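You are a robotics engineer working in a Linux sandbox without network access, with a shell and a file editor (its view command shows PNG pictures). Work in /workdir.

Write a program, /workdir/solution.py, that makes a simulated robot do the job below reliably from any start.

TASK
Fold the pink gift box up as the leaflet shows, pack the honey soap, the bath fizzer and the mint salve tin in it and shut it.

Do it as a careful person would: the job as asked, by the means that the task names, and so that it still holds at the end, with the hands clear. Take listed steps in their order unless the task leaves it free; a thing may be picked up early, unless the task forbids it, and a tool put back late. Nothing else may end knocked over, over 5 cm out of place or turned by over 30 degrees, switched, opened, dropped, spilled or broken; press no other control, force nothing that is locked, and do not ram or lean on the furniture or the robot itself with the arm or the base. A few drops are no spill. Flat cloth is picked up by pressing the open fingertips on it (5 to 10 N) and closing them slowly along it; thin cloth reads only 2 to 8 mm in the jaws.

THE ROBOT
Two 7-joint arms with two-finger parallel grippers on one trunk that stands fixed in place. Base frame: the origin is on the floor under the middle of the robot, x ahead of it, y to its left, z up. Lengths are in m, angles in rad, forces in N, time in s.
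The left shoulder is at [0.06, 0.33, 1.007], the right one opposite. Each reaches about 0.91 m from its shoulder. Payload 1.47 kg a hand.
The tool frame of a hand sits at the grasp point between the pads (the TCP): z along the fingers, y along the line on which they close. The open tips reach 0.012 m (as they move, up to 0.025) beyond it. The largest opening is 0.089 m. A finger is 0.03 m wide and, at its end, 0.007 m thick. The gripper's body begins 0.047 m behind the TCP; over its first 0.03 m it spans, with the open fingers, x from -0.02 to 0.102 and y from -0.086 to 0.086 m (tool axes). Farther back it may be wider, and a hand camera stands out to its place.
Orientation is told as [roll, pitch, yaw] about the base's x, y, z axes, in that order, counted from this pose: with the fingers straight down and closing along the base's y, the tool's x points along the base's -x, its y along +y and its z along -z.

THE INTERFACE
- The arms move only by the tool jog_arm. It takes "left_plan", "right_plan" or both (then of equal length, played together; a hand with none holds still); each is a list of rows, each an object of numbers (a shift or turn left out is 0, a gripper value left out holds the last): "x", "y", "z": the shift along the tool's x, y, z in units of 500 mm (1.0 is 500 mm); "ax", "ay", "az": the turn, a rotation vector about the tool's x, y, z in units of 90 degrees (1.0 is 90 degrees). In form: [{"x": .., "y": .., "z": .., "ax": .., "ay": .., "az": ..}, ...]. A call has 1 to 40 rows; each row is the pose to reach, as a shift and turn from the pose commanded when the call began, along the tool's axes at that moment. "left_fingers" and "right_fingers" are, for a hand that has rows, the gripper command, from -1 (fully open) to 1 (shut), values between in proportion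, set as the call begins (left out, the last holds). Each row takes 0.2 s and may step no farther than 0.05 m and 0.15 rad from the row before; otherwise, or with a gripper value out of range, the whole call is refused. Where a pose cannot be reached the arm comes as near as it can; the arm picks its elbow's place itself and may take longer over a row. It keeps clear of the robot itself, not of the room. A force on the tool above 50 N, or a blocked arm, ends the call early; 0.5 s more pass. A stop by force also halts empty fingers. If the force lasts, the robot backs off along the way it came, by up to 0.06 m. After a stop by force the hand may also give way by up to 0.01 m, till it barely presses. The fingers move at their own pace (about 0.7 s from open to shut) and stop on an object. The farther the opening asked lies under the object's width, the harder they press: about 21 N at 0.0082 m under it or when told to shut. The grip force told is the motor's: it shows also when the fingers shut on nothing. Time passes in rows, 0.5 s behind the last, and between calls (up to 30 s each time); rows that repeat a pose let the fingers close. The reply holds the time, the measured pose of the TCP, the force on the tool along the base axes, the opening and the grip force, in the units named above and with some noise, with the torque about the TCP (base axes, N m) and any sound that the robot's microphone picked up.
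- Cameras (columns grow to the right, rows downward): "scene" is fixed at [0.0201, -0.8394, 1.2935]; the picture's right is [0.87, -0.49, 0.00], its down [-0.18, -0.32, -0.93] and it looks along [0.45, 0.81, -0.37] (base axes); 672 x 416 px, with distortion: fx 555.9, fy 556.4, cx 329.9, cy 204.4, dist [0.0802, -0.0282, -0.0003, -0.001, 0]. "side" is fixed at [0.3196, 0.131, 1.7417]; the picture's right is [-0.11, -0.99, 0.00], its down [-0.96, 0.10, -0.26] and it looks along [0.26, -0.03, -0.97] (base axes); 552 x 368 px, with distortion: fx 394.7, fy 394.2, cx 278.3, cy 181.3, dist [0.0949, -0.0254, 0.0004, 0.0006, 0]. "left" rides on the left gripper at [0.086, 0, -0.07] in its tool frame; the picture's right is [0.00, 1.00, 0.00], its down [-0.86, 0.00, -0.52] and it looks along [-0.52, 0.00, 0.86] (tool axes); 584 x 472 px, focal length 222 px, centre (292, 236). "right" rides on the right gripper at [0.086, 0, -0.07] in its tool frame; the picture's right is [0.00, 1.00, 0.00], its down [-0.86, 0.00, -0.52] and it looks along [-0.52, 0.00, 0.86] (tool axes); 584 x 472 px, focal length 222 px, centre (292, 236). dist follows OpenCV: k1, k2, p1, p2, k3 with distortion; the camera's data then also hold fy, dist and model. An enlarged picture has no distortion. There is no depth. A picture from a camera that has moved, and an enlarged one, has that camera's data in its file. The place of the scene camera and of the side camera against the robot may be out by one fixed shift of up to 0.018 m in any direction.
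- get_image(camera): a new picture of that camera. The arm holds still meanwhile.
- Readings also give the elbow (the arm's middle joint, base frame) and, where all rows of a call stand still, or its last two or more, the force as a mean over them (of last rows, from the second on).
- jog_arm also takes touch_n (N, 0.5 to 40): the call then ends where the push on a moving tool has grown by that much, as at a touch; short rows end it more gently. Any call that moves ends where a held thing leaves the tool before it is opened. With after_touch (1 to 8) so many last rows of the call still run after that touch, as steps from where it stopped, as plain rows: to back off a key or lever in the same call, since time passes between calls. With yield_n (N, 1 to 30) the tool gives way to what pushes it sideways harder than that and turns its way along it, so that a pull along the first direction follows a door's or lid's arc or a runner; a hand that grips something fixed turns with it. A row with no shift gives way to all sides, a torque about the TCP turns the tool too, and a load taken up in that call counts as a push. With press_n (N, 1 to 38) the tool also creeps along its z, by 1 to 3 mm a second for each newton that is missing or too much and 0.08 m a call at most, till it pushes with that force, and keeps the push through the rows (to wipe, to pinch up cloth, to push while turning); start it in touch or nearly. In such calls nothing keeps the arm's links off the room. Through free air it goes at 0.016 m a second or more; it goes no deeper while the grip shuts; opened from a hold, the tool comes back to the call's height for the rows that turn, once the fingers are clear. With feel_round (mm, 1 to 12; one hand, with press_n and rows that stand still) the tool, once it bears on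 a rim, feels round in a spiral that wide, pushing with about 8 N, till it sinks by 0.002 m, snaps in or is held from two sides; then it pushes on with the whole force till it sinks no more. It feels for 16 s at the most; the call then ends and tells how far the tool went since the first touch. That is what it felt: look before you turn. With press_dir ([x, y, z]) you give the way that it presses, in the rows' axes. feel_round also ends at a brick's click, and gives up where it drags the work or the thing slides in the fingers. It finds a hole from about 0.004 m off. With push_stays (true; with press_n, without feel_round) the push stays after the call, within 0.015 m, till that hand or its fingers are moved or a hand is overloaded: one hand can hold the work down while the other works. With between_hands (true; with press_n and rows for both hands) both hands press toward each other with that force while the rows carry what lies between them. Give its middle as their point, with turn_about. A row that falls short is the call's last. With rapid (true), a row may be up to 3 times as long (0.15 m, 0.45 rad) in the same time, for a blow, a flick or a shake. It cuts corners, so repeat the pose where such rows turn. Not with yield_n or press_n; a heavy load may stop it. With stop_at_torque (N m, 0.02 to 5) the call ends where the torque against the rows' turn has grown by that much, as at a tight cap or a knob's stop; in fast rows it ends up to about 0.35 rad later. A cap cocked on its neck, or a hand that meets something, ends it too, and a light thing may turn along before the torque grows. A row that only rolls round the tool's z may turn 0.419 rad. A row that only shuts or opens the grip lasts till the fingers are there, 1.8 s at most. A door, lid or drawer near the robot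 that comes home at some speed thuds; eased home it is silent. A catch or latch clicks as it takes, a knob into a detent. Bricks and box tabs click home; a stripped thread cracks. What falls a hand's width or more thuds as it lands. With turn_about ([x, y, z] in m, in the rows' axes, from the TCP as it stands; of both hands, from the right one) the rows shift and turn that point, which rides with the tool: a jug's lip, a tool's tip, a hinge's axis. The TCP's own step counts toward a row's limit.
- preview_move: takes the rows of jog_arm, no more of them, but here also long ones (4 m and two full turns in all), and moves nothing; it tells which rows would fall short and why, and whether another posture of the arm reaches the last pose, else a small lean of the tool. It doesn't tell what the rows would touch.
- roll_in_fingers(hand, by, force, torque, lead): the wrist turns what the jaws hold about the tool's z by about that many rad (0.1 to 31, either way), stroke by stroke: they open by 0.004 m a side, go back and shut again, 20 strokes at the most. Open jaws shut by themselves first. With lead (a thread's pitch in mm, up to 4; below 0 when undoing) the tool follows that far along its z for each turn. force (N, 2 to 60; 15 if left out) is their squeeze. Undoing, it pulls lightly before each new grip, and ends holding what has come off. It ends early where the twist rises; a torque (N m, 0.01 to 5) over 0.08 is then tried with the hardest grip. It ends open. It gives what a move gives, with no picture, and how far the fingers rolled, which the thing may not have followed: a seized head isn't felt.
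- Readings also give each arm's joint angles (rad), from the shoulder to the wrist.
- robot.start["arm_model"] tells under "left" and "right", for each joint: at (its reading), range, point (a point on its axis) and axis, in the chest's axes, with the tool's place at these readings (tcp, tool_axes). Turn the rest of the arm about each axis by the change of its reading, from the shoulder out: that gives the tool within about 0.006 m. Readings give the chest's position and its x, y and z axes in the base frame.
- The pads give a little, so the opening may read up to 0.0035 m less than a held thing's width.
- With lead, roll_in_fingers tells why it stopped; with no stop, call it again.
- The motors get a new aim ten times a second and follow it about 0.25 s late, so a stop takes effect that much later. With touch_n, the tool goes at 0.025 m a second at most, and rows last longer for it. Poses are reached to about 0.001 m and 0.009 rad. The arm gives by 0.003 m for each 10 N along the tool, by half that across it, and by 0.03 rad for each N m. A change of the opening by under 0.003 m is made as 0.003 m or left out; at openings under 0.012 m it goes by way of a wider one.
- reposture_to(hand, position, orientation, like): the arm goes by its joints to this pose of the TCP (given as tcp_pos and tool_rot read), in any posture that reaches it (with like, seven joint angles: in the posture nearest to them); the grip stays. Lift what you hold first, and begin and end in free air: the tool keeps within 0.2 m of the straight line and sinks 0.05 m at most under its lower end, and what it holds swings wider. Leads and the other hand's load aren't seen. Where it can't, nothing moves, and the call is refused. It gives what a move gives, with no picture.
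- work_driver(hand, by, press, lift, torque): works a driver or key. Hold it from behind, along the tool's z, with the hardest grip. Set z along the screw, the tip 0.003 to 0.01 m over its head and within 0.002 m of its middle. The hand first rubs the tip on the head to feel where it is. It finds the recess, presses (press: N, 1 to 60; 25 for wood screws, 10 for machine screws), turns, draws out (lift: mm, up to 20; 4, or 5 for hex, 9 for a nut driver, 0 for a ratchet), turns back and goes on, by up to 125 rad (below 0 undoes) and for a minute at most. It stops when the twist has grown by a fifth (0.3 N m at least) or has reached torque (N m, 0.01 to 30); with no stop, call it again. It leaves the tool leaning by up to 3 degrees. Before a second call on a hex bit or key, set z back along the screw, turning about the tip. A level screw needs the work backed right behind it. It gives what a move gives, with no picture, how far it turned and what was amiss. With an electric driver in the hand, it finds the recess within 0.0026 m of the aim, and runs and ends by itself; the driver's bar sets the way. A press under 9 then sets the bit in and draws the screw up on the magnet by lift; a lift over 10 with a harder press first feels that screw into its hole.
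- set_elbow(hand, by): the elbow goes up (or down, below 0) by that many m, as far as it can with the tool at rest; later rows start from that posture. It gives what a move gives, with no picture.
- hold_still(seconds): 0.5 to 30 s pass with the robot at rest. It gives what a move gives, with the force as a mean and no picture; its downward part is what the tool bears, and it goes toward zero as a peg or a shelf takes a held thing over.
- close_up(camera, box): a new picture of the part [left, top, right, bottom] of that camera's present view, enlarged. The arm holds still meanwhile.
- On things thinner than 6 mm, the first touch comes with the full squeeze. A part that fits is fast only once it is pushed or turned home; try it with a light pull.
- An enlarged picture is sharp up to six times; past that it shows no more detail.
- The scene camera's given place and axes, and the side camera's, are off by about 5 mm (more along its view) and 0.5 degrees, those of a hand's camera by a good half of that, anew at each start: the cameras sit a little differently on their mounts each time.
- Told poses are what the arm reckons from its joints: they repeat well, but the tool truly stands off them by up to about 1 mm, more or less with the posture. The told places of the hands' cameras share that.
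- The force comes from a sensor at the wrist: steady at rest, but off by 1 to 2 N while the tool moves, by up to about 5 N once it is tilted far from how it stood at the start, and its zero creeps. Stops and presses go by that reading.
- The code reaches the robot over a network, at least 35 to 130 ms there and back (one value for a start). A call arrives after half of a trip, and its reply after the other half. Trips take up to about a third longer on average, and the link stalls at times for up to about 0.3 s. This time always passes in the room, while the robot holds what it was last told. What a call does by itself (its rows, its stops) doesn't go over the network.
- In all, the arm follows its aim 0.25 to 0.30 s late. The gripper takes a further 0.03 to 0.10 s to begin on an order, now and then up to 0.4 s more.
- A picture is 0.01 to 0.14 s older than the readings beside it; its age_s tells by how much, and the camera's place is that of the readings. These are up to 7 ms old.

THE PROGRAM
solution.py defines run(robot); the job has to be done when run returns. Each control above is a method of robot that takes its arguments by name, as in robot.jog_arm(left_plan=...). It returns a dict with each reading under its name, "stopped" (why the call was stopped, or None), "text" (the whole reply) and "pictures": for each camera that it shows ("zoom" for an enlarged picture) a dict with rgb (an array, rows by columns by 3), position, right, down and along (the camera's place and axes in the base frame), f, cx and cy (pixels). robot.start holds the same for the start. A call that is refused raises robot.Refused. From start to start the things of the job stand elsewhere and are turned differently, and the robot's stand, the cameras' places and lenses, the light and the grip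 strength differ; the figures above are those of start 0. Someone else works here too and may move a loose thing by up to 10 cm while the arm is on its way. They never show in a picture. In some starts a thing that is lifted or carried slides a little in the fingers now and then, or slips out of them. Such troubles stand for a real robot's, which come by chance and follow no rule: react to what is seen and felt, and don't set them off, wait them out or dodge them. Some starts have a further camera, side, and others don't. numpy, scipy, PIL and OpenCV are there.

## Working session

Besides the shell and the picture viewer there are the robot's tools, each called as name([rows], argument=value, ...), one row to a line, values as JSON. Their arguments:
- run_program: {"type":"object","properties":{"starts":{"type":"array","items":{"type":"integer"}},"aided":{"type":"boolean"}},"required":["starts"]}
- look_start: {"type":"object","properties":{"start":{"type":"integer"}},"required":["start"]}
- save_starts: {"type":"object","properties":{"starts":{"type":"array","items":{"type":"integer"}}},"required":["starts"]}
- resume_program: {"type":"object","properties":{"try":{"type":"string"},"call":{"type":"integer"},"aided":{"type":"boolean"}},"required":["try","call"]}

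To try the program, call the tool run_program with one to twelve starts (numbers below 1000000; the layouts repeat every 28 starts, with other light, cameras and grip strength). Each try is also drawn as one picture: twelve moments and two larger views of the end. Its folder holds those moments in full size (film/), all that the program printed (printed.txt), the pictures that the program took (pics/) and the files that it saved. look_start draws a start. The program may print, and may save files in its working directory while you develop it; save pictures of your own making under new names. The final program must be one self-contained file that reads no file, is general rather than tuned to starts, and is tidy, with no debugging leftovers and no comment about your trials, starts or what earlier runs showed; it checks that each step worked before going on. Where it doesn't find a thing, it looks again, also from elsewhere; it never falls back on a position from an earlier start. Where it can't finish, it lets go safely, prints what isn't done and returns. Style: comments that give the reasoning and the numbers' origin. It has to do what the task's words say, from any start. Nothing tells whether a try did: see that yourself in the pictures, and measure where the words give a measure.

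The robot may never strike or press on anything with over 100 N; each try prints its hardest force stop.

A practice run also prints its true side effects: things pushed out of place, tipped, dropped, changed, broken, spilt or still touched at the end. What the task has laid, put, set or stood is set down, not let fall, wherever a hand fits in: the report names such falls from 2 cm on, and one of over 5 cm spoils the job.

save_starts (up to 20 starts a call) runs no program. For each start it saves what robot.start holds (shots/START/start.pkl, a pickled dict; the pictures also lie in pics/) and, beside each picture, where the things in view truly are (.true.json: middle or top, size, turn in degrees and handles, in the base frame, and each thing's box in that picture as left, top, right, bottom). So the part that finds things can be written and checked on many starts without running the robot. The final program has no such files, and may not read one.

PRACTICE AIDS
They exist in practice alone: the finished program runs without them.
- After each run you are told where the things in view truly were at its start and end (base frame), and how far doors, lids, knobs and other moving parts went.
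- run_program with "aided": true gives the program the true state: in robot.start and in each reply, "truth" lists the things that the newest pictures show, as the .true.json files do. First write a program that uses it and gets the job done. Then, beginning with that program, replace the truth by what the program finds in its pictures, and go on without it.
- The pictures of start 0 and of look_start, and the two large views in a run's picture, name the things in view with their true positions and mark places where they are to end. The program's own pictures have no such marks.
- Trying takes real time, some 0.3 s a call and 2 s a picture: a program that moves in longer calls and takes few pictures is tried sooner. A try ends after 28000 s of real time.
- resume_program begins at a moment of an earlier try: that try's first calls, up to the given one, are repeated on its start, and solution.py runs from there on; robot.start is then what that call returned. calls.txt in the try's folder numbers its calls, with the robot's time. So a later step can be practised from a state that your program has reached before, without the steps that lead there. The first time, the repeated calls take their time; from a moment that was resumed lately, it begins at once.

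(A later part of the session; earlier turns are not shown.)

```bash
cd /workdir && ls dev dev/src runs | head -120
```

```text
dev:
blank.png
e1.py
e2.py
e3.py
e4.py
e5.py
e6.py
e7.py
e8.py
e9.py
exp.py
geo.py
grip.png
kin.py
leaf.png
lib0.py
mk.sh
mont.py
off.py
scenes0.png
scenes1.png
sides.png
src
survey.py
t.png
vis.py

dev/src:
a_geom.py
b_motion.py
dev_start0.py
dev_util.py
e_fold.py

runs:
003_start6
004_start27
005_start27
006_start27
007_start27
008_start27
009_start27
010_start27
011_start27
012_start24
013_start24
014_start24
015_start24
016_start24
017_start24
018_start24
019_start24
020_start24
021_start24
022_start24
023_start24
024_start24
025_start24
026_start8
```

```bash
cd /workdir && cat dev/src/a_geom.py dev/src/b_motion.py
```

```text
import re
import numpy as np
import cv2
from scipy.spatial.transform import Rotation

HANDS = ('left', 'right')
X, Y, Z = np.eye(3)
TOOL_AT_ZERO = np.diag([-1.0, 1.0, -1.0])


def vec(*v):
    return np.array(v, float)


def unit(v):
    return np.asarray(v, float) / np.linalg.norm(v)


def sind(a):
    return np.sin(np.radians(a))


def cosd(a):
    return np.cos(np.radians(a))


def turn(axis, degrees):
    return cv2.Rodrigues(unit(axis) * np.radians(degrees))[0]


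def tool(z, x):
    z = unit(z)
    x = unit(np.asarray(x, float) - z * np.dot(x, z))
    return np.column_stack([x, np.cross(z, x), z])


def tip_reach(width):
    return np.sqrt(55.0 ** 2 - (width / 2 - 9.0) ** 2) - 30.1


def placed(point, rot, on_tool):
    return np.asarray(point, float) - rot @ np.asarray(on_tool, float), rot


class Frame:
    def __init__(self, origin, yaw):
        self.origin, self.yaw = np.array(origin, float), float(yaw)
        self.rot = turn(Z, yaw)

    def point(self, p):
        return np.asarray(p, float) @ self.rot.T + self.origin

    def local(self, p):
        return (np.asarray(p, float) - self.origin) @ self.rot

    def pose(self, point, rot, on_tool=(0, 0, 0)):
        return placed(self.point(point), self.rot @ rot, on_tool)


class Chain:
    REST = vec(0.3, 0.1, 0.0, 1.7, 0.0, 1.4, 0.0)
    WEIGHT = vec(0.3, 1.0, 3.0, 0.3, 1.0, 0.3, 0.1)

    def __init__(self, model, chest, axes):
        axes, chest = np.array(axes, float).T, 1000 * np.array(chest)
        self.at = np.array(model['at'])
        self.low, self.high = np.array(model['range']).T
        self.points = 1000 * np.array(model['point']) @ axes.T + chest
        self.axes = np.array([unit(axes @ a) for a in model['axis']])
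        self.tcp = 1000 * axes @ model['tcp'] + chest
        self.rot = Rotation.from_matrix(axes @ np.array(model['tool_axes']).T).as_matrix()

    def forward(self, q):
        rot, shift, points, axes = np.eye(3), np.zeros(3), [], []
        for point, axis, angle in zip(self.points, self.axes, q - self.at):
            points.append(rot @ point + shift)
            axes.append(rot @ axis)
            rot = rot @ cv2.Rodrigues(axis * angle)[0]
            shift = points[-1] - rot @ point
        return rot @ self.tcp + shift, rot @ self.rot, np.array(points), np.array(axes)

    def solve(self, pose, q, relax=40):
        q = np.array(q, float)
        for i in range(relax + 20):
            p, rot, points, axes = self.forward(q)
            miss = np.r_[pose[0] - p, 300 * cv2.Rodrigues(pose[1] @ rot.T)[0].ravel()]
            if i >= relax and np.linalg.norm(miss) < 0.1:
                break
            jac = np.vstack([np.cross(axes, p - points).T, 300 * axes.T])
            inverse = jac.T @ np.linalg.inv(jac @ jac.T + 100 * np.eye(6))
            step = inverse @ miss
            if i < relax:
                pull = 0.2 * self.WEIGHT * (self.REST - q)
                step += pull - inverse @ (jac @ pull)
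            step *= min(1.0, 0.4 / max(np.abs(step).max(), 1e-9))
            q = np.clip(q + step, self.low + 0.03, self.high - 0.03)
        return q, np.linalg.norm(miss)

    def posture(self, pose):
        tries = [self.solve(pose, np.r_[self.REST[:6], roll]) for roll in (-2.0, 0.0, 2.0)]
        return min(tries, key=lambda t: t[1] + self.WEIGHT @ (t[0] - self.REST) ** 2)


def hand_blocks(width):
    tip, half = tip_reach(width), width / 2
    blocks = [(-25, 25, -52, 52, -100, -47), (-38, 38, -52, 52, -250, -100),
              (-61, -25, -18, 18, -118, -79), (72, 109, -15, 15, -102, -63),
              (38, 80, -7, 7, -132, -88)]
    for x, y0, y1, z0, z1 in ((15.5, half, half + 6.3, tip - 43, tip),
                              (8.3, half, half + 12.7, tip - 43, tip - 9),
                              (14, 0.75 * half, half + 22, -50, tip - 43),
                              (10, half, 51 + 0.4 * width, -55 - 0.35 * width, tip - 56)):
        blocks += [(-x, x, y0, y1, z0, z1), (-x, x, -y1, -y0, z0, z1)]
    return np.array(blocks, float).reshape(-1, 3, 2)


def hand_points(pose, width, spacing=8):
    points = []
    for block in hand_blocks(width):
        lines = [np.linspace(a, b, int((b - a) / spacing) + 2) for a, b in block]
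        grid = np.stack(np.meshgrid(*lines), -1).reshape(-1, 3)
        points.append(grid[np.any((grid == block[:, 0]) | (grid == block[:, 1]), axis=1)])
    return np.vstack(points) @ pose[1].T + pose[0]


def gap_to_hand(points, pose, width):
    local = ((points - pose[0]) @ pose[1])[:, None]
    blocks = hand_blocks(width)
    outside = np.maximum(np.maximum(blocks[:, :, 0] - local, local - blocks[:, :, 1]), 0)
    return np.sqrt((outside ** 2).sum(-1).min())


class Trouble(Exception):
    pass


class Hand:
    def __init__(self, rig, name):
        self.rig, self.name = rig, name
        self.aim = self.pose
        self.opening = self.width
        self.loaded = False

    def read(self, key):
        return np.array(self.rig.state[f'{self.name}_{key}'])

    @property
    def pose(self):
        return (1000 * self.read('tcp_pos'),
                Rotation.from_euler('xyz', self.read('tool_rot')).as_matrix() @ TOOL_AT_ZERO)

    @property
    def width(self):
        return 1000 * float(self.read('width'))

    @property
    def force(self):
        return self.read('contact_force')

    def where(self, on_tool):
        p, rot = self.pose
        return p + rot @ np.asarray(on_tool, float)

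    def row(self, pose):
        p, rot = self.aim
        shift = rot.T @ (pose[0] - p) / 500
        twist = cv2.Rodrigues(rot.T @ pose[1])[0].ravel() / (np.pi / 2)
        return dict(zip(('x', 'y', 'z', 'ax', 'ay', 'az'), np.r_[shift, twist].tolist()))

    def follow(self, *poses, step=35.0, swing=7.0, opening=None, rest=0, **options):
        path, last = [], self.aim
        for p, rot in poses:
            twist = cv2.Rodrigues(last[1].T @ rot)[0].ravel()
            count = int(np.ceil(max(np.linalg.norm(p - last[0]) / step,
                                    np.degrees(np.linalg.norm(twist)) / swing, 1)))
            path += [(last[0] + (p - last[0]) * t, last[1] @ cv2.Rodrigues(twist * t)[0])
                     for t in np.arange(1, count + 1) / count]
            last = p, rot
        path += [last] * rest
        if opening is not None:
            self.opening = opening
            options[f'{self.name}_fingers'] = float(np.clip(1 - opening / 44.45, -1, 1))
        false_alarms = 0
        while path:
            part = path[:40]
            reply = self.rig.call('jog_arm', **{f'{self.name}_plan': [self.row(p) for p in part]}, **options)
            stop = reply['stopped']
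            if not stop and 'out of reach' not in reply['text']:
                self.aim, path = part[-1], path[40:]
                continue
            self.aim = self.pose
            if not stop:
                raise Trouble(f'the {self.name} hand cannot reach')
            if 'held thing' not in stop or self.loaded or false_alarms == 3:
                return False
            false_alarms += 1
            print('ALARM', stop)
            done = re.search(r'row (\d+)', stop)
            path = path[int(done.group(1)) - 1 if done else 0:]
        return True

    def shift(self, by, **options):
        return self.follow((self.aim[0] + np.asarray(by, float), self.aim[1]), **options)

    def grip(self, opening):
        self.follow(opening=opening, rest=2)

    def touch(self, by, newtons=3.0):
        return not self.shift(by, step=2.5, touch_n=newtons)

    def press(self, newtons, rows=8, shift=(0, 0, 0)):
        self.shift(shift, rest=rows, press_n=newtons, push_stays=True, press_dir=(self.aim[1].T @ -Z).tolist())
        self.aim = self.pose

    def let_up(self, by=15.0):
        self.aim = self.pose
        self.shift(by * Z)
        self.aim = self.pose

    def repose(self, pose):
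        q, miss = self.rig.chains[self.name].posture(pose)
        angles = Rotation.from_matrix(pose[1] @ TOOL_AT_ZERO.T).as_euler('xyz')
        self.rig.call('reposture_to', hand=self.name, position=(pose[0] / 1000).tolist(),
                      orientation=angles.tolist(), like=q.tolist())
        self.aim = pose


class Rig:
    def __init__(self, robot):
        self.robot, self.state = robot, dict(robot.start)
        start = robot.start
        if 'arm_model' not in start:
            start = START0
        self.chains = {h: Chain(start['arm_model'][h], start['chest position'], start['chest axes']) for h in HANDS}
        self.left, self.right = (Hand(self, h) for h in HANDS)

    def call(self, control, **arguments):
        reply = getattr(self.robot, control)(**arguments)
        self.state.update(reply)
        return reply
```

```bash
cd /workdir && cat dev/src/e_fold.py dev/src/dev_util.py dev/e8.py dev/e9.py dev/mk.sh; cat dev/src/dev_start0.py | head -20
```

```text
HALF_X, HALF_Y, WALL, MID = 86.5, 81.5, 49.1, 1.5
EAR_Y, RIM = 78.2, 6.7


def finger(rot, toward, width):
    return vec(0, np.sign(rot[:, 1] @ toward) * width / 2, tip_reach(width))


def raised(pose, height):
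    return pose[0] + height * Z, pose[1]


class Folder:
    def __init__(self, rig):
        self.rig, self.left, self.right = rig, rig.left, rig.right
        self.locate()

    def locate(self):
        self.box = true_frame(self.rig)

    def wait(self, seconds):
        self.rig.call('hold_still', seconds=seconds)

    def drag(self, hand, goal):
        for i in range(3):
            self.locate()
            way = np.r_[goal - self.box.origin[:2], 0]
            if np.linalg.norm(way) < 5:
                break
            spot = placed(self.box.point((0, 0, 5)), tool(-Z, X), (0, 0, tip_reach(89)))
            if i == 0:
                hand.repose(raised(spot, 120))
            hand.follow(raised(spot, 15), spot, opening=89)
            hand.press(8)
            hand.shift(1.15 * way, step=8, press_n=8)
            hand.let_up(20)
        hand.shift(120 * Z)

    def hold_base(self, hand, end, newtons=30, brace=(0, 0, 0), offset=40):
        rot = tool(vec(0, -end * sind(33), -cosd(33)), end * Y)
        spot = self.box.pose((0, end * offset, 13), rot, (0, 0, tip_reach(89)))
        hand.repose(raised(spot, 130))
        hand.follow(raised(spot, 80), spot, opening=89)
        hand.press(newtons)
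        for _ in range(4):
            sideways = hand.force * vec(1, 1, 0) + self.box.rot @ brace
            if np.linalg.norm(sideways) < 2.5:
                break
            hand.press(newtons, rows=3, shift=sideways / 1.8)
        rep(hand, self.box, 'hold')
        self.locate()

    def leave_base(self, hand, end):
        hand.let_up(15)
        hand.shift(self.box.rot @ vec(0, end * 60, 90))
        hand.shift(self.box.rot @ vec(0, end * 80, 50))

    def edge_lift(self, hand, hinge, out, length, newtons, angle, cam):
        """Raise a flat flap by the friction of one fingertip on its cut edge."""
        rot = tool(-out * sind(5) - Z * cosd(5), cam)
        tip = finger(rot, out, 40)
        at = lambda r, z: self.box.pose(hinge + r * out + z * Z, rot, tip)
        hand.follow(at(length + 6, 90), opening=40)
        for attempt in range(4):
            hand.follow(at(length + 6, 6), rest=3)
            zero = hand.force
            push = lambda: (hand.force - zero) @ self.box.rot @ out
            height = lambda: self.box.local(hand.where(tip))[2]
            hand.touch(-9 * Z)
            reach, level = length - newtons / 2, height() - 0.5
            for _ in range(4):
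                hand.follow(at(reach, level), step=3, rest=2)
                if push() > newtons - 1:
                    break
                reach -= (newtons - push()) / 1.8
            rep(hand, self.box, 'in', tip)
            while push() > 0.3 * newtons and height() < length * sind(angle):
                level += 3.3
                reach -= 3.3 * np.tan(np.arcsin((height() + 1.5) / length)) + np.clip((newtons - push()) / 2.5, -1.5, 1.5)
                hand.follow(at(reach, level), step=1.2, rest=1)
                if length > 60: rep(hand, self.box, f'{level:.0f} {reach:.1f}', tip)
            held = push() > 0.3 * newtons
            if held:
                self.wait(3)
            hand.follow(at(np.sqrt(length ** 2 - height() ** 2), height()), at(length + 6, 0.5 * height() + 3), step=4)
            rep(hand, self.box, 'back', tip)
            self.locate()
            if held:
                return at
        raise Trouble('no lift')

    def wall_pose(self, side, end, angle, box=None):
        out = vec(side * cosd(angle), 0, sind(angle))
        return (box or self.box).pose(vec(side * HALF_X, end * 20, MID) + 25 * out, tool(-out, end * Y), (0, 0, tip_reach(3)))

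    def raise_side(self, lifter, holder, side, end):
        lifter.repose(self.box.pose((side * 120, end * 120, 160), tool(-Z, end * Y)))
        self.hold_base(holder, -end, 34, 4 * side * X)
        at = self.edge_lift(lifter, vec(side * HALF_X, end * 20, 0), side * X, 49.2, 13, 42, end * Y)
        lifter.follow(at(55, 2), *[at(46 * cosd(a) + MID * sind(a), 49.2 * sind(a) - 8.5 - a / 7) for a in range(15, 91, 3)], step=4)
        lifter.follow(self.wall_pose(side, end, 90), step=5, opening=14)
        lifter.grip(0)
        rep(lifter, self.box, 'pinch')
        if lifter.width < 1.5:
            raise Trouble('side')
        self.leave_base(holder, -end)

    def carry(self, hand, side, end, goal):
        start = self.box
        steps = np.linspace(0, 1, 2 + int(abs(goal.yaw - start.yaw) / 5))[1:]
        hand.follow(*[self.wall_pose(side, end, 90, Frame(start.origin + t * (goal.origin - start.origin), start.yaw + t * (goal.yaw - start.yaw))) for t in steps], step=15)
        self.box = goal

    def crease_side(self, hand, side, end):
        hand.follow(*[self.wall_pose(side, end, a) for a in np.linspace(95, 136, 9)])
        self.wait(12)
        rep(hand, self.box, 'twisted')
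        hand.follow(*[self.wall_pose(side, end, a) for a in np.linspace(130, 85, 9)])
        hand.grip(30)
        hand.shift(90 * Z)
        rep(hand, self.box, 'free')

    def ear_pose(self, side, end, angle, wall=87):
        upward, outward = vec(side * cosd(wall), 0, sind(wall)), vec(side * sind(wall), 0, -cosd(wall))
        along = cosd(angle) * end * Y - sind(angle) * outward
        spot = vec(side * HALF_X, end * EAR_Y, MID) + 21 * upward + 36 * along
        return self.box.pose(spot, tool(-upward, -side * along), (0, 0, tip_reach(3)))

    def fold_ear(self, hand, side, end, angle, wall):
        first = self.ear_pose(side, end, 0)
        start = first[0] + self.box.rot @ vec(side * 35 * (cosd(wall) - cosd(87)), 0, 0), first[1]
        hand.repose(raised(start, 75))
        hand.follow(raised(start, 45), start, opening=36, step=15)
        hand.follow(first, opening=0, rest=3)
        rep(hand, self.box, 'pinch')
        if hand.width < 1.5:
            raise Trouble('ear')
        hand.follow(*[self.ear_pose(side, end, a) for a in np.linspace(0, angle, 24)[1:]])
        self.wait(10)
        rep(hand, self.box, 'ear'); print('gap', handgap(self.rig))
        hand.follow(*[self.ear_pose(side, end, a) for a in np.linspace(angle, 85, 8)[1:]])
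        hand.grip(24)
        hand.shift(75 * Z)
        rep(hand, self.box, 'free')

    def raise_front(self, hand):
        at = self.edge_lift(hand, vec(0, -HALF_Y, 0), -Y, 102.7, 7, 28, X)
        edge = lambda a, over: at(102.7 * cosd(a) - 2, 102.7 * sind(a) - over)
        hand.follow(at(110, 3), *[edge(a, 3 + a / 3) for a in range(4, 72, 4)], step=10)
        rep(hand, self.box, 'pass 2')
        hand.follow(*[edge(a, 20) for a in range(64, 19, -8)], at(112, 30))
        rep(hand, self.box, 'free')
        hand.follow(at(112, 95))

    def roll_front(self, hand):
        rot = tool(-Z, X)
        at = lambda y, z, w: self.box.pose((0, y, z), rot, finger(rot, Y, w))
        hand.follow(at(-205, 95, 0), opening=0)
        hand.follow(at(-205, 30, 0), *[at(-HALF_Y - 102.7 * cosd(a) - 10, 102.7 * sind(a) - 22, 0) for a in range(30, 91, 5)], step=12)
        rep(hand, self.box, 'upright', finger(rot, Y, 0))

        def spot(a):
            top = min(a, 90)
            hinge = vec(-HALF_Y + RIM * sind(top), MID + WALL + RIM * cosd(top))
            return hinge + 30 * vec(sind(a), cosd(a)) + MID * vec(-cosd(a), sind(a)) - vec(np.interp(a, (0, 35, 80, 100), (12.7, 6.3, 6.3, 0)), 0)
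        for a in (15, 30, 45, 60, 75, 90):
            hand.follow(at(*spot(a), 0), step=5)
            rep(hand, self.box, f'roll {a}', finger(rot, Y, 0))
        zoom(self.rig, self.box.point((0, -70, 40)), size=130)
        hand.follow(at(*spot(90), 56), step=6, opening=56)
        rep(hand, self.box, 'open', finger(rot, Y, 56))
        for a, w in ((105, 48), (120, 38), (135, 31), (150, 25), (165, 18)):
            hand.follow(at(*spot(a), w), step=4, opening=w)
            rep(hand, self.box, f'roll {a}', finger(rot, Y, w))
        zoom(self.rig, self.box.point((0, -70, 40)), size=130)
        hand.follow(at(*spot(180), 10), step=3, opening=0, rest=3)
        rep(hand, self.box, 'shut', finger(rot, Y, 10))
np.set_printoptions(precision=1, suppress=True, linewidth=200)
SHORT={'right side':'RS','left side':'LS','right front ear':'RFE','left front ear':'LFE','right back ear':'RBE','left back ear':'LBE','front wall':'FW','wall top':'WT','inner wall':'IW','back wall':'BW','lid':'LID','lid flap':'FL','right lid wing':'RW','left lid wing':'LW'}
def truth(rig):
    return {t['name'].replace('pink gift box ',''):t for t in rig.state.get('truth',[])}
def true_frame(rig):
    T=truth(rig); t=T['pink gift box']; c=1000*np.array(t['centre']); c[2]=740
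    yaw=t['yaw']
    if 'left side' in T and 'right side' in T and 'back wall' in T and 'front wall' in T:
        a=np.array(T['right side']['pivot'])-T['left side']['pivot']; b=np.array(T['back wall']['pivot'])-T['front wall']['pivot']
        yaw=np.degrees(np.arctan2(a[1]-b[0],a[0]+b[1]))
    return Frame(c,yaw)
def angs(rig):
    T=truth(rig); s=' '.join(f"{SHORT[n]}={T[n]['now']}" for n in SHORT if n in T and abs(T[n]['now'])>0.5)
    if 'pink gift box' in T: t=T['pink gift box']; s+=f" box={[int(round(1000*x)) for x in t['centre']]},{t['yaw']:.0f},{t['tilt']}"
    return s
def rep(h,F,tag='',pt=(0,0,0)):
    st=h.rig.state
    extra=[l[:90] for l in st['text'].split('\n') if 'reach' in l or 'sound' in l or 'heard' in l or 'click' in l]
    print(tag,h.name[0],F.local(h.where(pt)),'F',F.rot.T@h.force,f'w{h.width:.1f}',angs(h.rig),(st['stopped'] or '')[:50],*extra)
def zoom(rig,P,cam='scene',size=150):
    if not hasattr(rig,'cams'): rig.cams={}
    c=rig.cams.get(cam) if cam in ('scene','side') else None
    if c is None:
        c=rig.robot.start.get('pictures',{}).get(cam) if cam in ('scene','side') else None
        if c is None: c=rig.call('get_image',camera=cam)['pictures'][cam]
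        rig.cams[cam]=c
    d=np.array(P)-1000*np.array(c['position']); z=d@c['along']; u=c['cx']+c['f']*(d@c['right'])/z; v=c['cy']+c['f']*(d@c['down'])/z; r=c['f']*size/z
    H,W=c['rgb'].shape[:2]
    return rig.call('close_up',camera=cam,box=[int(max(0,u-r)),int(max(0,v-r*.75)),int(min(W,u+r)),int(min(H,v+r*.75))])
def handgap(rig,a=None,wa=None):
    return round(float(gap_to_hand(hand_points(rig.left.pose,rig.left.width),rig.right.pose,rig.right.width)))
def run(robot):
    rig=Rig(robot); L,R=rig.left,rig.right; J=Folder(rig)
    R.repose((vec(450,-250,1000),tool(-Z,X)))
    J.raise_side(L,R,-1,1)
    J.carry(L,-1,1,Frame((500,150,740),0))
    J.crease_side(L,-1,1)
    J.raise_side(L,R,1,1)
    J.crease_side(L,1,1)
    J.locate(); J.hold_base(L,1,34,offset=48)
    for s in (1,-1): J.fold_ear(R,s,-1,135,80)
    zoom(rig,J.box.point((0,-70,40)),size=130)
    R.repose(J.box.pose((0,-160,140),tool(-Z,X)))
    J.raise_front(R)
    J.roll_front(R)
    R.grip(40); rep(R,J.box,'open'); zoom(rig,J.box.point((0,-70,40)),size=130)
def run(robot):
    rig=Rig(robot); L,R=rig.left,rig.right; J=Folder(rig)
    R.repose(J.box.pose((0,-140,140),tool(-Z,X)))
    for s in (1,-1): J.fold_ear(R,s,-1,145,79)
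    zoom(rig,J.box.point((0,-70,40)),size=130)
    J.raise_front(R)
    J.roll_front(R)
    R.grip(40); rep(R,J.box,'open'); zoom(rig,J.box.point((0,-70,40)),size=130)
#!/bin/bash
cd /workdir; cat dev/src/[a-z]_*.py dev/src/dev_*.py $1 > solution.py; python3 -m py_compile solution.py
START0={'arm_model': {'left': {'at': [1.36781, -0.46024, -0.96656, 2.16944, -0.3906, 1.27409, -2.56267], 'range': [[-3.05433, 3.05433], [-2.02458, 2.05949], [-3.05433, 3.05433], [-0.05236, 3.15905], [-3.05433, 3.05433], [-1.65806, 3.10669], [-3.05433, 3.05433]], 'point': [[0.06, 0.33, 0.0], [0.06, 0.33, 0.0], [0.0338, 0.4575, 0.2625], [0.0815, 0.44, 0.2758], [0.3898, 0.2753, 0.2426], [0.3898, 0.2753, 0.2426], [0.4531, 0.234, 0.1453]], 'axis': [[0.0, 0.0, -1.0], [0.9795, 0.2017, 0.0], [0.0896, -0.4351, -0.8959], [0.4078, 0.8367, -0.3656], [-0.8011, 0.52, 0.2964], [0.5439, 0.8392, -0.0021], [0.0047, -0.0005, 1.0]], 'slides': [False, False, False, False, False, False, False], 'tcp': [0.4524, 0.2341, -0.0045], 'tool_axes': [[-1.0, -0.0039, 0.0047], [-0.0039, 1.0, 0.0005], [-0.0047, 0.0005, -1.0]]}, 'right': {'at': [1.38771, -0.6168, -0.77894, 2.06804, -0.41853, 1.54462, -2.42182], 'range': [[-3.05433, 3.05433], [-2.02458, 2.05949], [-3.05433, 3.05433], [-0.05236, 3.15905], [-3.05433, 3.05433], [-1.65806, 3.10669], [-3.05433, 3.05433]], 'point': [[0.06, -0.33, 0.0], [0.06, -0.33, 0.0], [0.0291, -0.4966, 0.239], [0.0709, -0.4734, 0.2606], [0.3502, -0.2695, 0.3221], [0.3502, -0.2695, 0.3221], [0.4072, -0.2194, 0.225]], 'axis': [[0.0, 0.0, 1.0], [-0.9833, 0.1821, 0.0], [-0.1054, -0.5687, 0.8158], [-0.5954, 0.6931, 0.4063], [0.7503, 0.6605, -0.0273], [-0.6608, 0.7506, 0.0001], [-0.0009, -0.0007, -1.0]], 'slides': [False, False, False, False, False, False, False], 'tcp': [0.407, -0.2195, 0.0752], 'tool_axes':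 [[-1.0, -0.0021, 0.0009], [-0.0021, 1.0, -0.0007], [-0.0009, -0.0007, -1.0]]}}, 'chest position': [0.0001, -0.0001, 1.0072], 'chest axes': [[1.0, -0.0002, 0.0], [0.0002, 1.0, 0.0], [0.0, 0.0, 1.0]]}
```

```bash
cd /workdir && cat runs/026_start8/printed.txt | cut -c1-190 | head -90; wc -l runs/026_start8/calls.txt; cut -c1-110 runs/026_start8/calls.txt | sed -n 85,135p
```

```text
hold r [ -2.  -44.7  20.1] F [ 3.   1.4 34. ] w90.5  box=[539, 124, 741],12,0 
in l [-133.7   20.     0.3] F [-12.    0.8   5.2] w42.4  box=[539, 124, 741],12,0 
back l [-141.    19.5   21.3] F [0.4 0.8 0.1] w40.0 LS=24.7 box=[540, 124, 741],11,0 
pinch l [-86.8  20.   51.2] F [-1.3 -1.5  0.5] w3.1 LS=89.2 box=[540, 124, 741],11,0 
ALARM stopped in row 3 (right hand): the held thing left the tool; the commanded pose is now the measured one
twisted l [-49.8  20.7  36.8] F [0.3 0.  2.8] w2.9 LS=134.9 LFE=-0.8 LBE=-0.9 box=[501, 150, 741],0,0 
free l [-91.3  20.6 140.5] F [ 0.5  0.2 -0.1] w29.9 LS=80.1 LFE=-0.8 LBE=-0.9 box=[501, 149, 742],0,0 
hold r [  1.5 -45.3  21.2] F [-4.  -1.6 33.5] w89.2 LS=80.1 LFE=-0.8 LBE=-0.9 box=[502, 151, 741],0,0 
in l [132.8  21.8   3.3] F [13.4  0.6 -0.4] w42.4 RS=4.2 LS=80.1 LFE=-0.8 LBE=-0.9 box=[501, 151, 741],0,0 
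back l [141.6  20.4  20.2] F [0.6 0.  0.1] w40.0 RS=23.8 LS=80.0 LFE=-0.8 LBE=-0.8 box=[501, 151, 741],0,0 
pinch l [86.5 20.  51.4] F [2.8 1.7 1.4] w2.9 RS=89.8 LS=80.0 LFE=-0.8 LBE=-0.8 box=[501, 151, 741],0,0 
twisted l [51.4 19.5 37.2] F [-1.1  1.3  5.9] w2.9 RS=135.8 LS=79.7 RFE=-1.8 LFE=-0.8 RBE=-1.9 LBE=-0.8 box=[502, 150, 741],0,0 
free l [ 91.3  20.  139.4] F [ 0.4  0.5 -0.6] w29.9 RS=80.6 LS=79.7 RFE=-1.3 LFE=-0.8 RBE=-1.3 LBE=-0.8 box=[499, 151, 742],0,0 
hold l [ 1.  54.2 20.1] F [-1.7 -0.5 33.2] w89.2 RS=80.6 LS=79.7 RFE=-1.3 LFE=-0.8 RBE=-1.3 LBE=-0.8 box=[500, 151, 741],0,0 
pinch r [  89.  -114.7   46.6] F [ 0.7 -2.  -0.6] w2.9 RS=87.0 LS=79.7 LFE=-0.8 RBE=-1.3 LBE=-0.8 box=[500, 151, 742],0,0 
ear r [ 63.1 -52.5  48.2] F [ 0.   0.  -4.8] w2.9 RS=86.7 LS=79.7 RFE=134.6 LFE=-0.8 RBE=-1.3 LBE=-0.8 box=[501, 151, 741],0,0 
gap 47
free r [ 52.7 -82.  123. ] F [-0.1 -0.5 -0.7] w23.9 RS=80.8 LS=79.7 RFE=79.8 LFE=-0.8 RBE=-1.3 LBE=-0.8 box=[501, 151, 741],0,0 
pinch r [ -88.6 -114.4   46.8] F [ 1.2 -0.3 -0.4] w2.9 RS=80.8 LS=86.7 RFE=79.8 RBE=-1.3 LBE=-0.8 box=[501, 151, 741],0,0 
ear r [-63.3 -51.1  48.3] F [ 2.7  1.6 -1.8] w3.1 RS=80.8 LS=86.2 RFE=79.8 LFE=135.8 RBE=-1.3 LBE=-0.8 box=[500, 151, 741],0,0 
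gap 9
free r [-53.1 -81.1 123.3] F [-0.2 -0.5 -0.5] w23.9 RS=80.8 LS=80.3 RFE=79.8 LFE=80.6 RBE=-1.3 LBE=-0.8 box=[500, 151, 741],0,0 
in r [   0.9 -183.     1. ] F [-1.  -6.6  3.1] w41.1 RS=80.8 LS=80.3 RFE=79.8 LFE=80.6 RBE=-1.3 LBE=-0.8 box=[501, 151, 741],0,0 
4 96.2 r [   0.9 -182.8    2.1] F [ 0.1 -7.3 -0.2] w41.1 RS=80.8 LS=80.3 RFE=79.8 LFE=80.6 RBE=-1.3 LBE=-0.8 box=[501, 152, 741],0,0 
8 96.0 r [   1.3 -182.4    5.6] F [-0.5 -6.9 -0.5] w41.1 RS=80.8 LS=80.3 RFE=79.8 LFE=80.6 RBE=-1.3 LBE=-0.8 FW=1.5 WT=1.0 IW=0.8 box=[501, 152, 741],0,0 
11 95.5 r [   1.3 -182.1    8.4] F [-0.3 -7.1 -0.2] w41.1 RS=80.8 LS=80.3 RFE=79.8 LFE=80.6 RBE=-1.3 LBE=-0.8 FW=2.2 WT=1.8 IW=1.6 box=[501, 152, 741],0,0 
14 95.0 r [   1.5 -181.3   12.4] F [ 0.3 -6.4  0.3] w40.8 RS=80.8 LS=80.3 RFE=79.8 LFE=80.6 RBE=-1.3 LBE=-0.8 FW=3.4 WT=3.0 IW=2.7 box=[501, 152, 741],0,0 
17 94.1 r [   1.6 -180.7   15.8] F [ 0.9 -6.6 -0.2] w41.1 RS=80.8 LS=80.3 RFE=79.8 LFE=80.6 RBE=-1.3 LBE=-0.8 FW=4.3 WT=4.1 IW=3.7 box=[501, 152, 741],0,0 
21 93.2 r [   1.5 -179.8   19.3] F [ 0.7 -7.   0.1] w41.1 RS=80.8 LS=80.3 RFE=79.8 LFE=80.6 RBE=-1.3 LBE=-0.8 FW=5.4 WT=5.1 IW=4.6 box=[501, 152, 741],0,0 
24 92.3 r [   1.7 -178.9   22.6] F [ 0.7 -6.6  0.2] w41.1 RS=80.8 LS=80.3 RFE=79.8 LFE=80.6 RBE=-1.3 LBE=-0.8 FW=6.4 WT=6.1 IW=5.5 box=[501, 152, 741],0,0 
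27 91.2 r [   1.4 -177.9   25.9] F [ 0.8 -6.7  0.2] w41.1 RS=80.8 LS=80.3 RFE=79.8 LFE=80.6 RBE=-1.3 LBE=-0.8 FW=7.5 WT=6.9 IW=6.3 box=[501, 153, 741],0,0 
31 89.9 r [   1.6 -176.8   28.7] F [ 1.1 -6.7  0.6] w41.1 RS=80.8 LS=80.3 RFE=79.8 LFE=80.6 RBE=-1.3 LBE=-0.8 FW=8.4 WT=7.7 IW=7.0 box=[501, 153, 741],0,0 
34 88.6 r [   1.3 -175.2   32.8] F [ 0.2 -6.9  0.9] w41.1 RS=80.8 LS=80.3 RFE=79.8 LFE=80.6 RBE=-1.3 LBE=-0.8 FW=9.5 WT=9.1 IW=8.3 box=[501, 153, 741],0,0 
37 87.2 r [   1.6 -173.5   35.9] F [-0.4 -6.4  0.9] w41.1 RS=80.8 LS=80.3 RFE=79.8 LFE=80.6 RBE=-1.3 LBE=-0.8 FW=10.4 WT=10.2 IW=9.4 box=[501, 153, 741],0,0 
41 85.5 r [   1.8 -171.6   39.7] F [ 0.4 -6.9  1. ] w41.1 RS=80.8 LS=80.3 RFE=79.8 LFE=80.6 RBE=-1.3 LBE=-0.8 FW=11.8 WT=11.2 IW=10.3 box=[501, 153, 741],0,0 
44 83.8 r [   1.9 -169.7   43.4] F [ 0.4 -6.6  1. ] w41.1 RS=80.8 LS=80.3 RFE=79.8 LFE=80.6 RBE=-1.3 LBE=-0.8 FW=13.2 WT=12.2 IW=11.2 box=[501, 153, 741],0,0 
47 81.8 r [   1.8 -168.1   46.2] F [-0.3 -6.3  0.7] w40.8 RS=80.8 LS=80.3 RFE=79.8 LFE=80.6 RBE=-1.3 LBE=-0.8 FW=14.5 WT=12.8 IW=11.7 box=[501, 153, 741],0,0 
50 79.6 r [   1.7 -165.6   49.7] F [ 0.  -6.6  1. ] w41.1 RS=80.8 LS=80.3 RFE=79.8 LFE=80.6 RBE=-1.3 LBE=-0.8 FW=15.6 WT=14.2 IW=13.0 box=[501, 153, 741],0,0 
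back r [   0.3 -191.    27.4] F [-0.2 -0.2 -0.3] w40.0 RS=80.8 LS=80.3 RFE=79.7 LFE=80.6 RBE=-1.3 LBE=-0.8 FW=1.4 WT=-1.2 IW=-0.9 box=[501, 153, 741],0,0 
pass 2 r [   0.3 -100.3   94.5] F [-0.2 -0.5 -0.3] w40.0 RS=80.8 LS=80.3 RFE=79.7 LFE=80.6 RBE=-1.3 LBE=-0.8 FW=1.1 WT=-1.2 IW=-0.9 box=[501, 153, 741],0,0 
free r [  -0.4 -176.3   54.3] F [-0.4 -0.6 -0.6] w40.0 RS=80.8 LS=80.3 RFE=79.7 LFE=80.6 RBE=-1.3 LBE=-0.8 FW=1.1 WT=-1.2 IW=-0.9 box=[501, 153, 741],0,0 
upright r [  0.3 -92.2  79.9] F [ 0.  -0.6  0.1] w0.0 RS=80.8 LS=80.3 RFE=79.7 LFE=80.6 RBE=-1.3 LBE=-0.8 FW=1.1 WT=-1.2 IW=-0.9 box=[502, 153, 741],0,0 
roll 15 r [  0.5 -83.5  86.5] F [-0.3 -0.6  0. ] w0.0 RS=80.8 LS=80.3 RFE=79.7 LFE=80.6 RBE=-1.3 LBE=-0.8 FW=1.1 WT=-1.2 IW=-0.9 box=[502, 153, 741],-1,0 
roll 30 r [  0.1 -71.8  82.6] F [-0.3 -0.5 -0.1] w0.0 RS=80.8 LS=80.3 RFE=79.7 LFE=80.6 RBE=-1.3 LBE=-0.8 FW=1.1 WT=-1.2 IW=-0.9 box=[502, 153, 741],-1,0 
roll 45 r [  0.5 -63.1  77.6] F [ 0.2 -0.4 -0.3] w0.0 RS=80.8 LS=80.3 RFE=79.7 LFE=80.6 RBE=-1.3 LBE=-0.8 FW=1.1 WT=-1.2 IW=-0.9 box=[502, 153, 741],-1,0 
roll 60 r [  0.7 -57.   70.1] F [ 0.  -0.7  0.1] w0.0 RS=80.8 LS=80.3 RFE=79.7 LFE=80.6 RBE=-1.3 LBE=-0.8 FW=1.1 WT=-1.2 IW=-0.9 box=[502, 153, 741],-1,0 
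roll 75 r [  0.3 -52.8  61.5] F [-0.1 -0.7  0.1] w0.0 RS=80.8 LS=80.3 RFE=79.7 LFE=80.6 RBE=-1.3 LBE=-0.8 FW=1.1 WT=-1.2 IW=-0.9 box=[502, 153, 741],-1,0 
roll 90 r [ -0.  -48.4  52.2] F [-0.4 -0.7  0.1] w0.0 RS=80.8 LS=80.3 RFE=79.7 LFE=80.6 RBE=-1.3 LBE=-0.8 FW=1.1 WT=-1.2 IW=-0.9 box=[502, 153, 741],-1,0 
open r [  0.2 -49.   51.1] F [-0.2 -0.3 -0.4] w55.9 RS=80.8 LS=80.3 RFE=79.7 LFE=80.5 RBE=-1.3 LBE=-0.8 FW=1.1 WT=-1.2 IW=-0.9 box=[502, 153, 741],-1,0 
roll 105 r [  0.4 -45.7  44.1] F [-0.2 -0.5  0. ] w48.1 RS=80.8 LS=80.3 RFE=79.7 LFE=80.5 RBE=-1.3 LBE=-0.8 FW=1.1 WT=-1.2 IW=-0.9 box=[502, 153, 741],-1,0 
roll 120 r [  0.4 -48.9  36.2] F [-0.1 -0.6 -0.4] w38.0 RS=80.8 LS=80.3 RFE=79.7 LFE=80.5 RBE=-1.3 LBE=-0.8 FW=1.1 WT=-1.2 IW=-0.9 box=[502, 153, 741],-1,0 
roll 135 r [  0.2 -53.3  29.9] F [-0.3 -0.5 -0.5] w31.2 RS=80.8 LS=80.3 RFE=79.7 LFE=80.5 RBE=-1.3 LBE=-0.8 FW=1.1 WT=-1.2 IW=-0.9 box=[502, 153, 741],-1,0 
roll 150 r [  0.6 -59.1  24.7] F [-0.1 -0.4  0.1] w25.2 RS=80.8 LS=80.3 RFE=79.7 LFE=80.5 RBE=-1.3 LBE=-0.8 FW=1.1 WT=-1.2 IW=-0.9 box=[502, 153, 741],-1,0 
roll 165 r [  0.4 -66.5  22. ] F [-0.2 -0.3 -0.4] w17.9 RS=80.8 LS=80.3 RFE=79.7 LFE=80.5 RBE=-1.3 LBE=-0.8 FW=1.1 WT=-1.2 IW=-0.9 box=[502, 153, 741],-1,0 
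shut r [  0.7 -73.3  20.5] F [-0.1  0.1  0.1] w0.0 RS=80.8 LS=80.3 RFE=79.7 LFE=80.5 RBE=-1.3 LBE=-0.8 FW=1.1 WT=-1.2 IW=-0.9 box=[502, 153, 741],-1,0 
open r [  0.3 -78.5  45.5] F [-0.2 -0.3  0.1] w40.0 RS=80.8 LS=80.3 RFE=79.7 LFE=80.5 RBE=-1.3 LBE=-0.8 FW=1.1 WT=-1.2 IW=-0.8 box=[502, 153, 741],-1,0 
141 runs/026_start8/calls.txt
85 199.3 s jog_arm
86 200.5 s jog_arm
87 203.5 s reposture_to
88 205.1 s jog_arm
89 206.5 s jog_arm
90 211.9 s jog_arm
91 222.4 s hold_still
92 225.8 s jog_arm
93 227.9 s jog_arm
94 229.1 s jog_arm
95 229.2 s close_up
96 230.4 s reposture_to
97 231.6 s jog_arm
98 233.4 s jog_arm
99 234.7 s jog_arm
100 236.7 s jog_arm
101 238.1 s jog_arm
102 239.3 s jog_arm
103 240.7 s jog_arm
104 242.1 s jog_arm
105 243.5 s jog_arm
106 244.9 s jog_arm
107 246.3 s jog_arm
108 247.7 s jog_arm
109 249.1 s jog_arm
110 250.5 s jog_arm
111 251.9 s jog_arm
112 253.3 s jog_arm
113 254.7 s jog_arm
114 256.3 s jog_arm
115 257.9 s jog_arm
116 259.5 s jog_arm
117 261.1 s jog_arm
118 264.7 s hold_still
119 267.5 s jog_arm
120 272.1 s jog_arm
121 274.1 s jog_arm
122 275.1 s jog_arm
123 276.4 s jog_arm
124 281.2 s jog_arm
125 282.2 s jog_arm
126 283.4 s jog_arm
127 284.7 s jog_arm
128 285.7 s jog_arm
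129 286.7 s jog_arm
130 287.9 s jog_arm
131 288.0 s close_up
132 289.6 s jog_arm
133 290.8 s jog_arm
134 291.8 s jog_arm
135 292.8 s jog_arm
```

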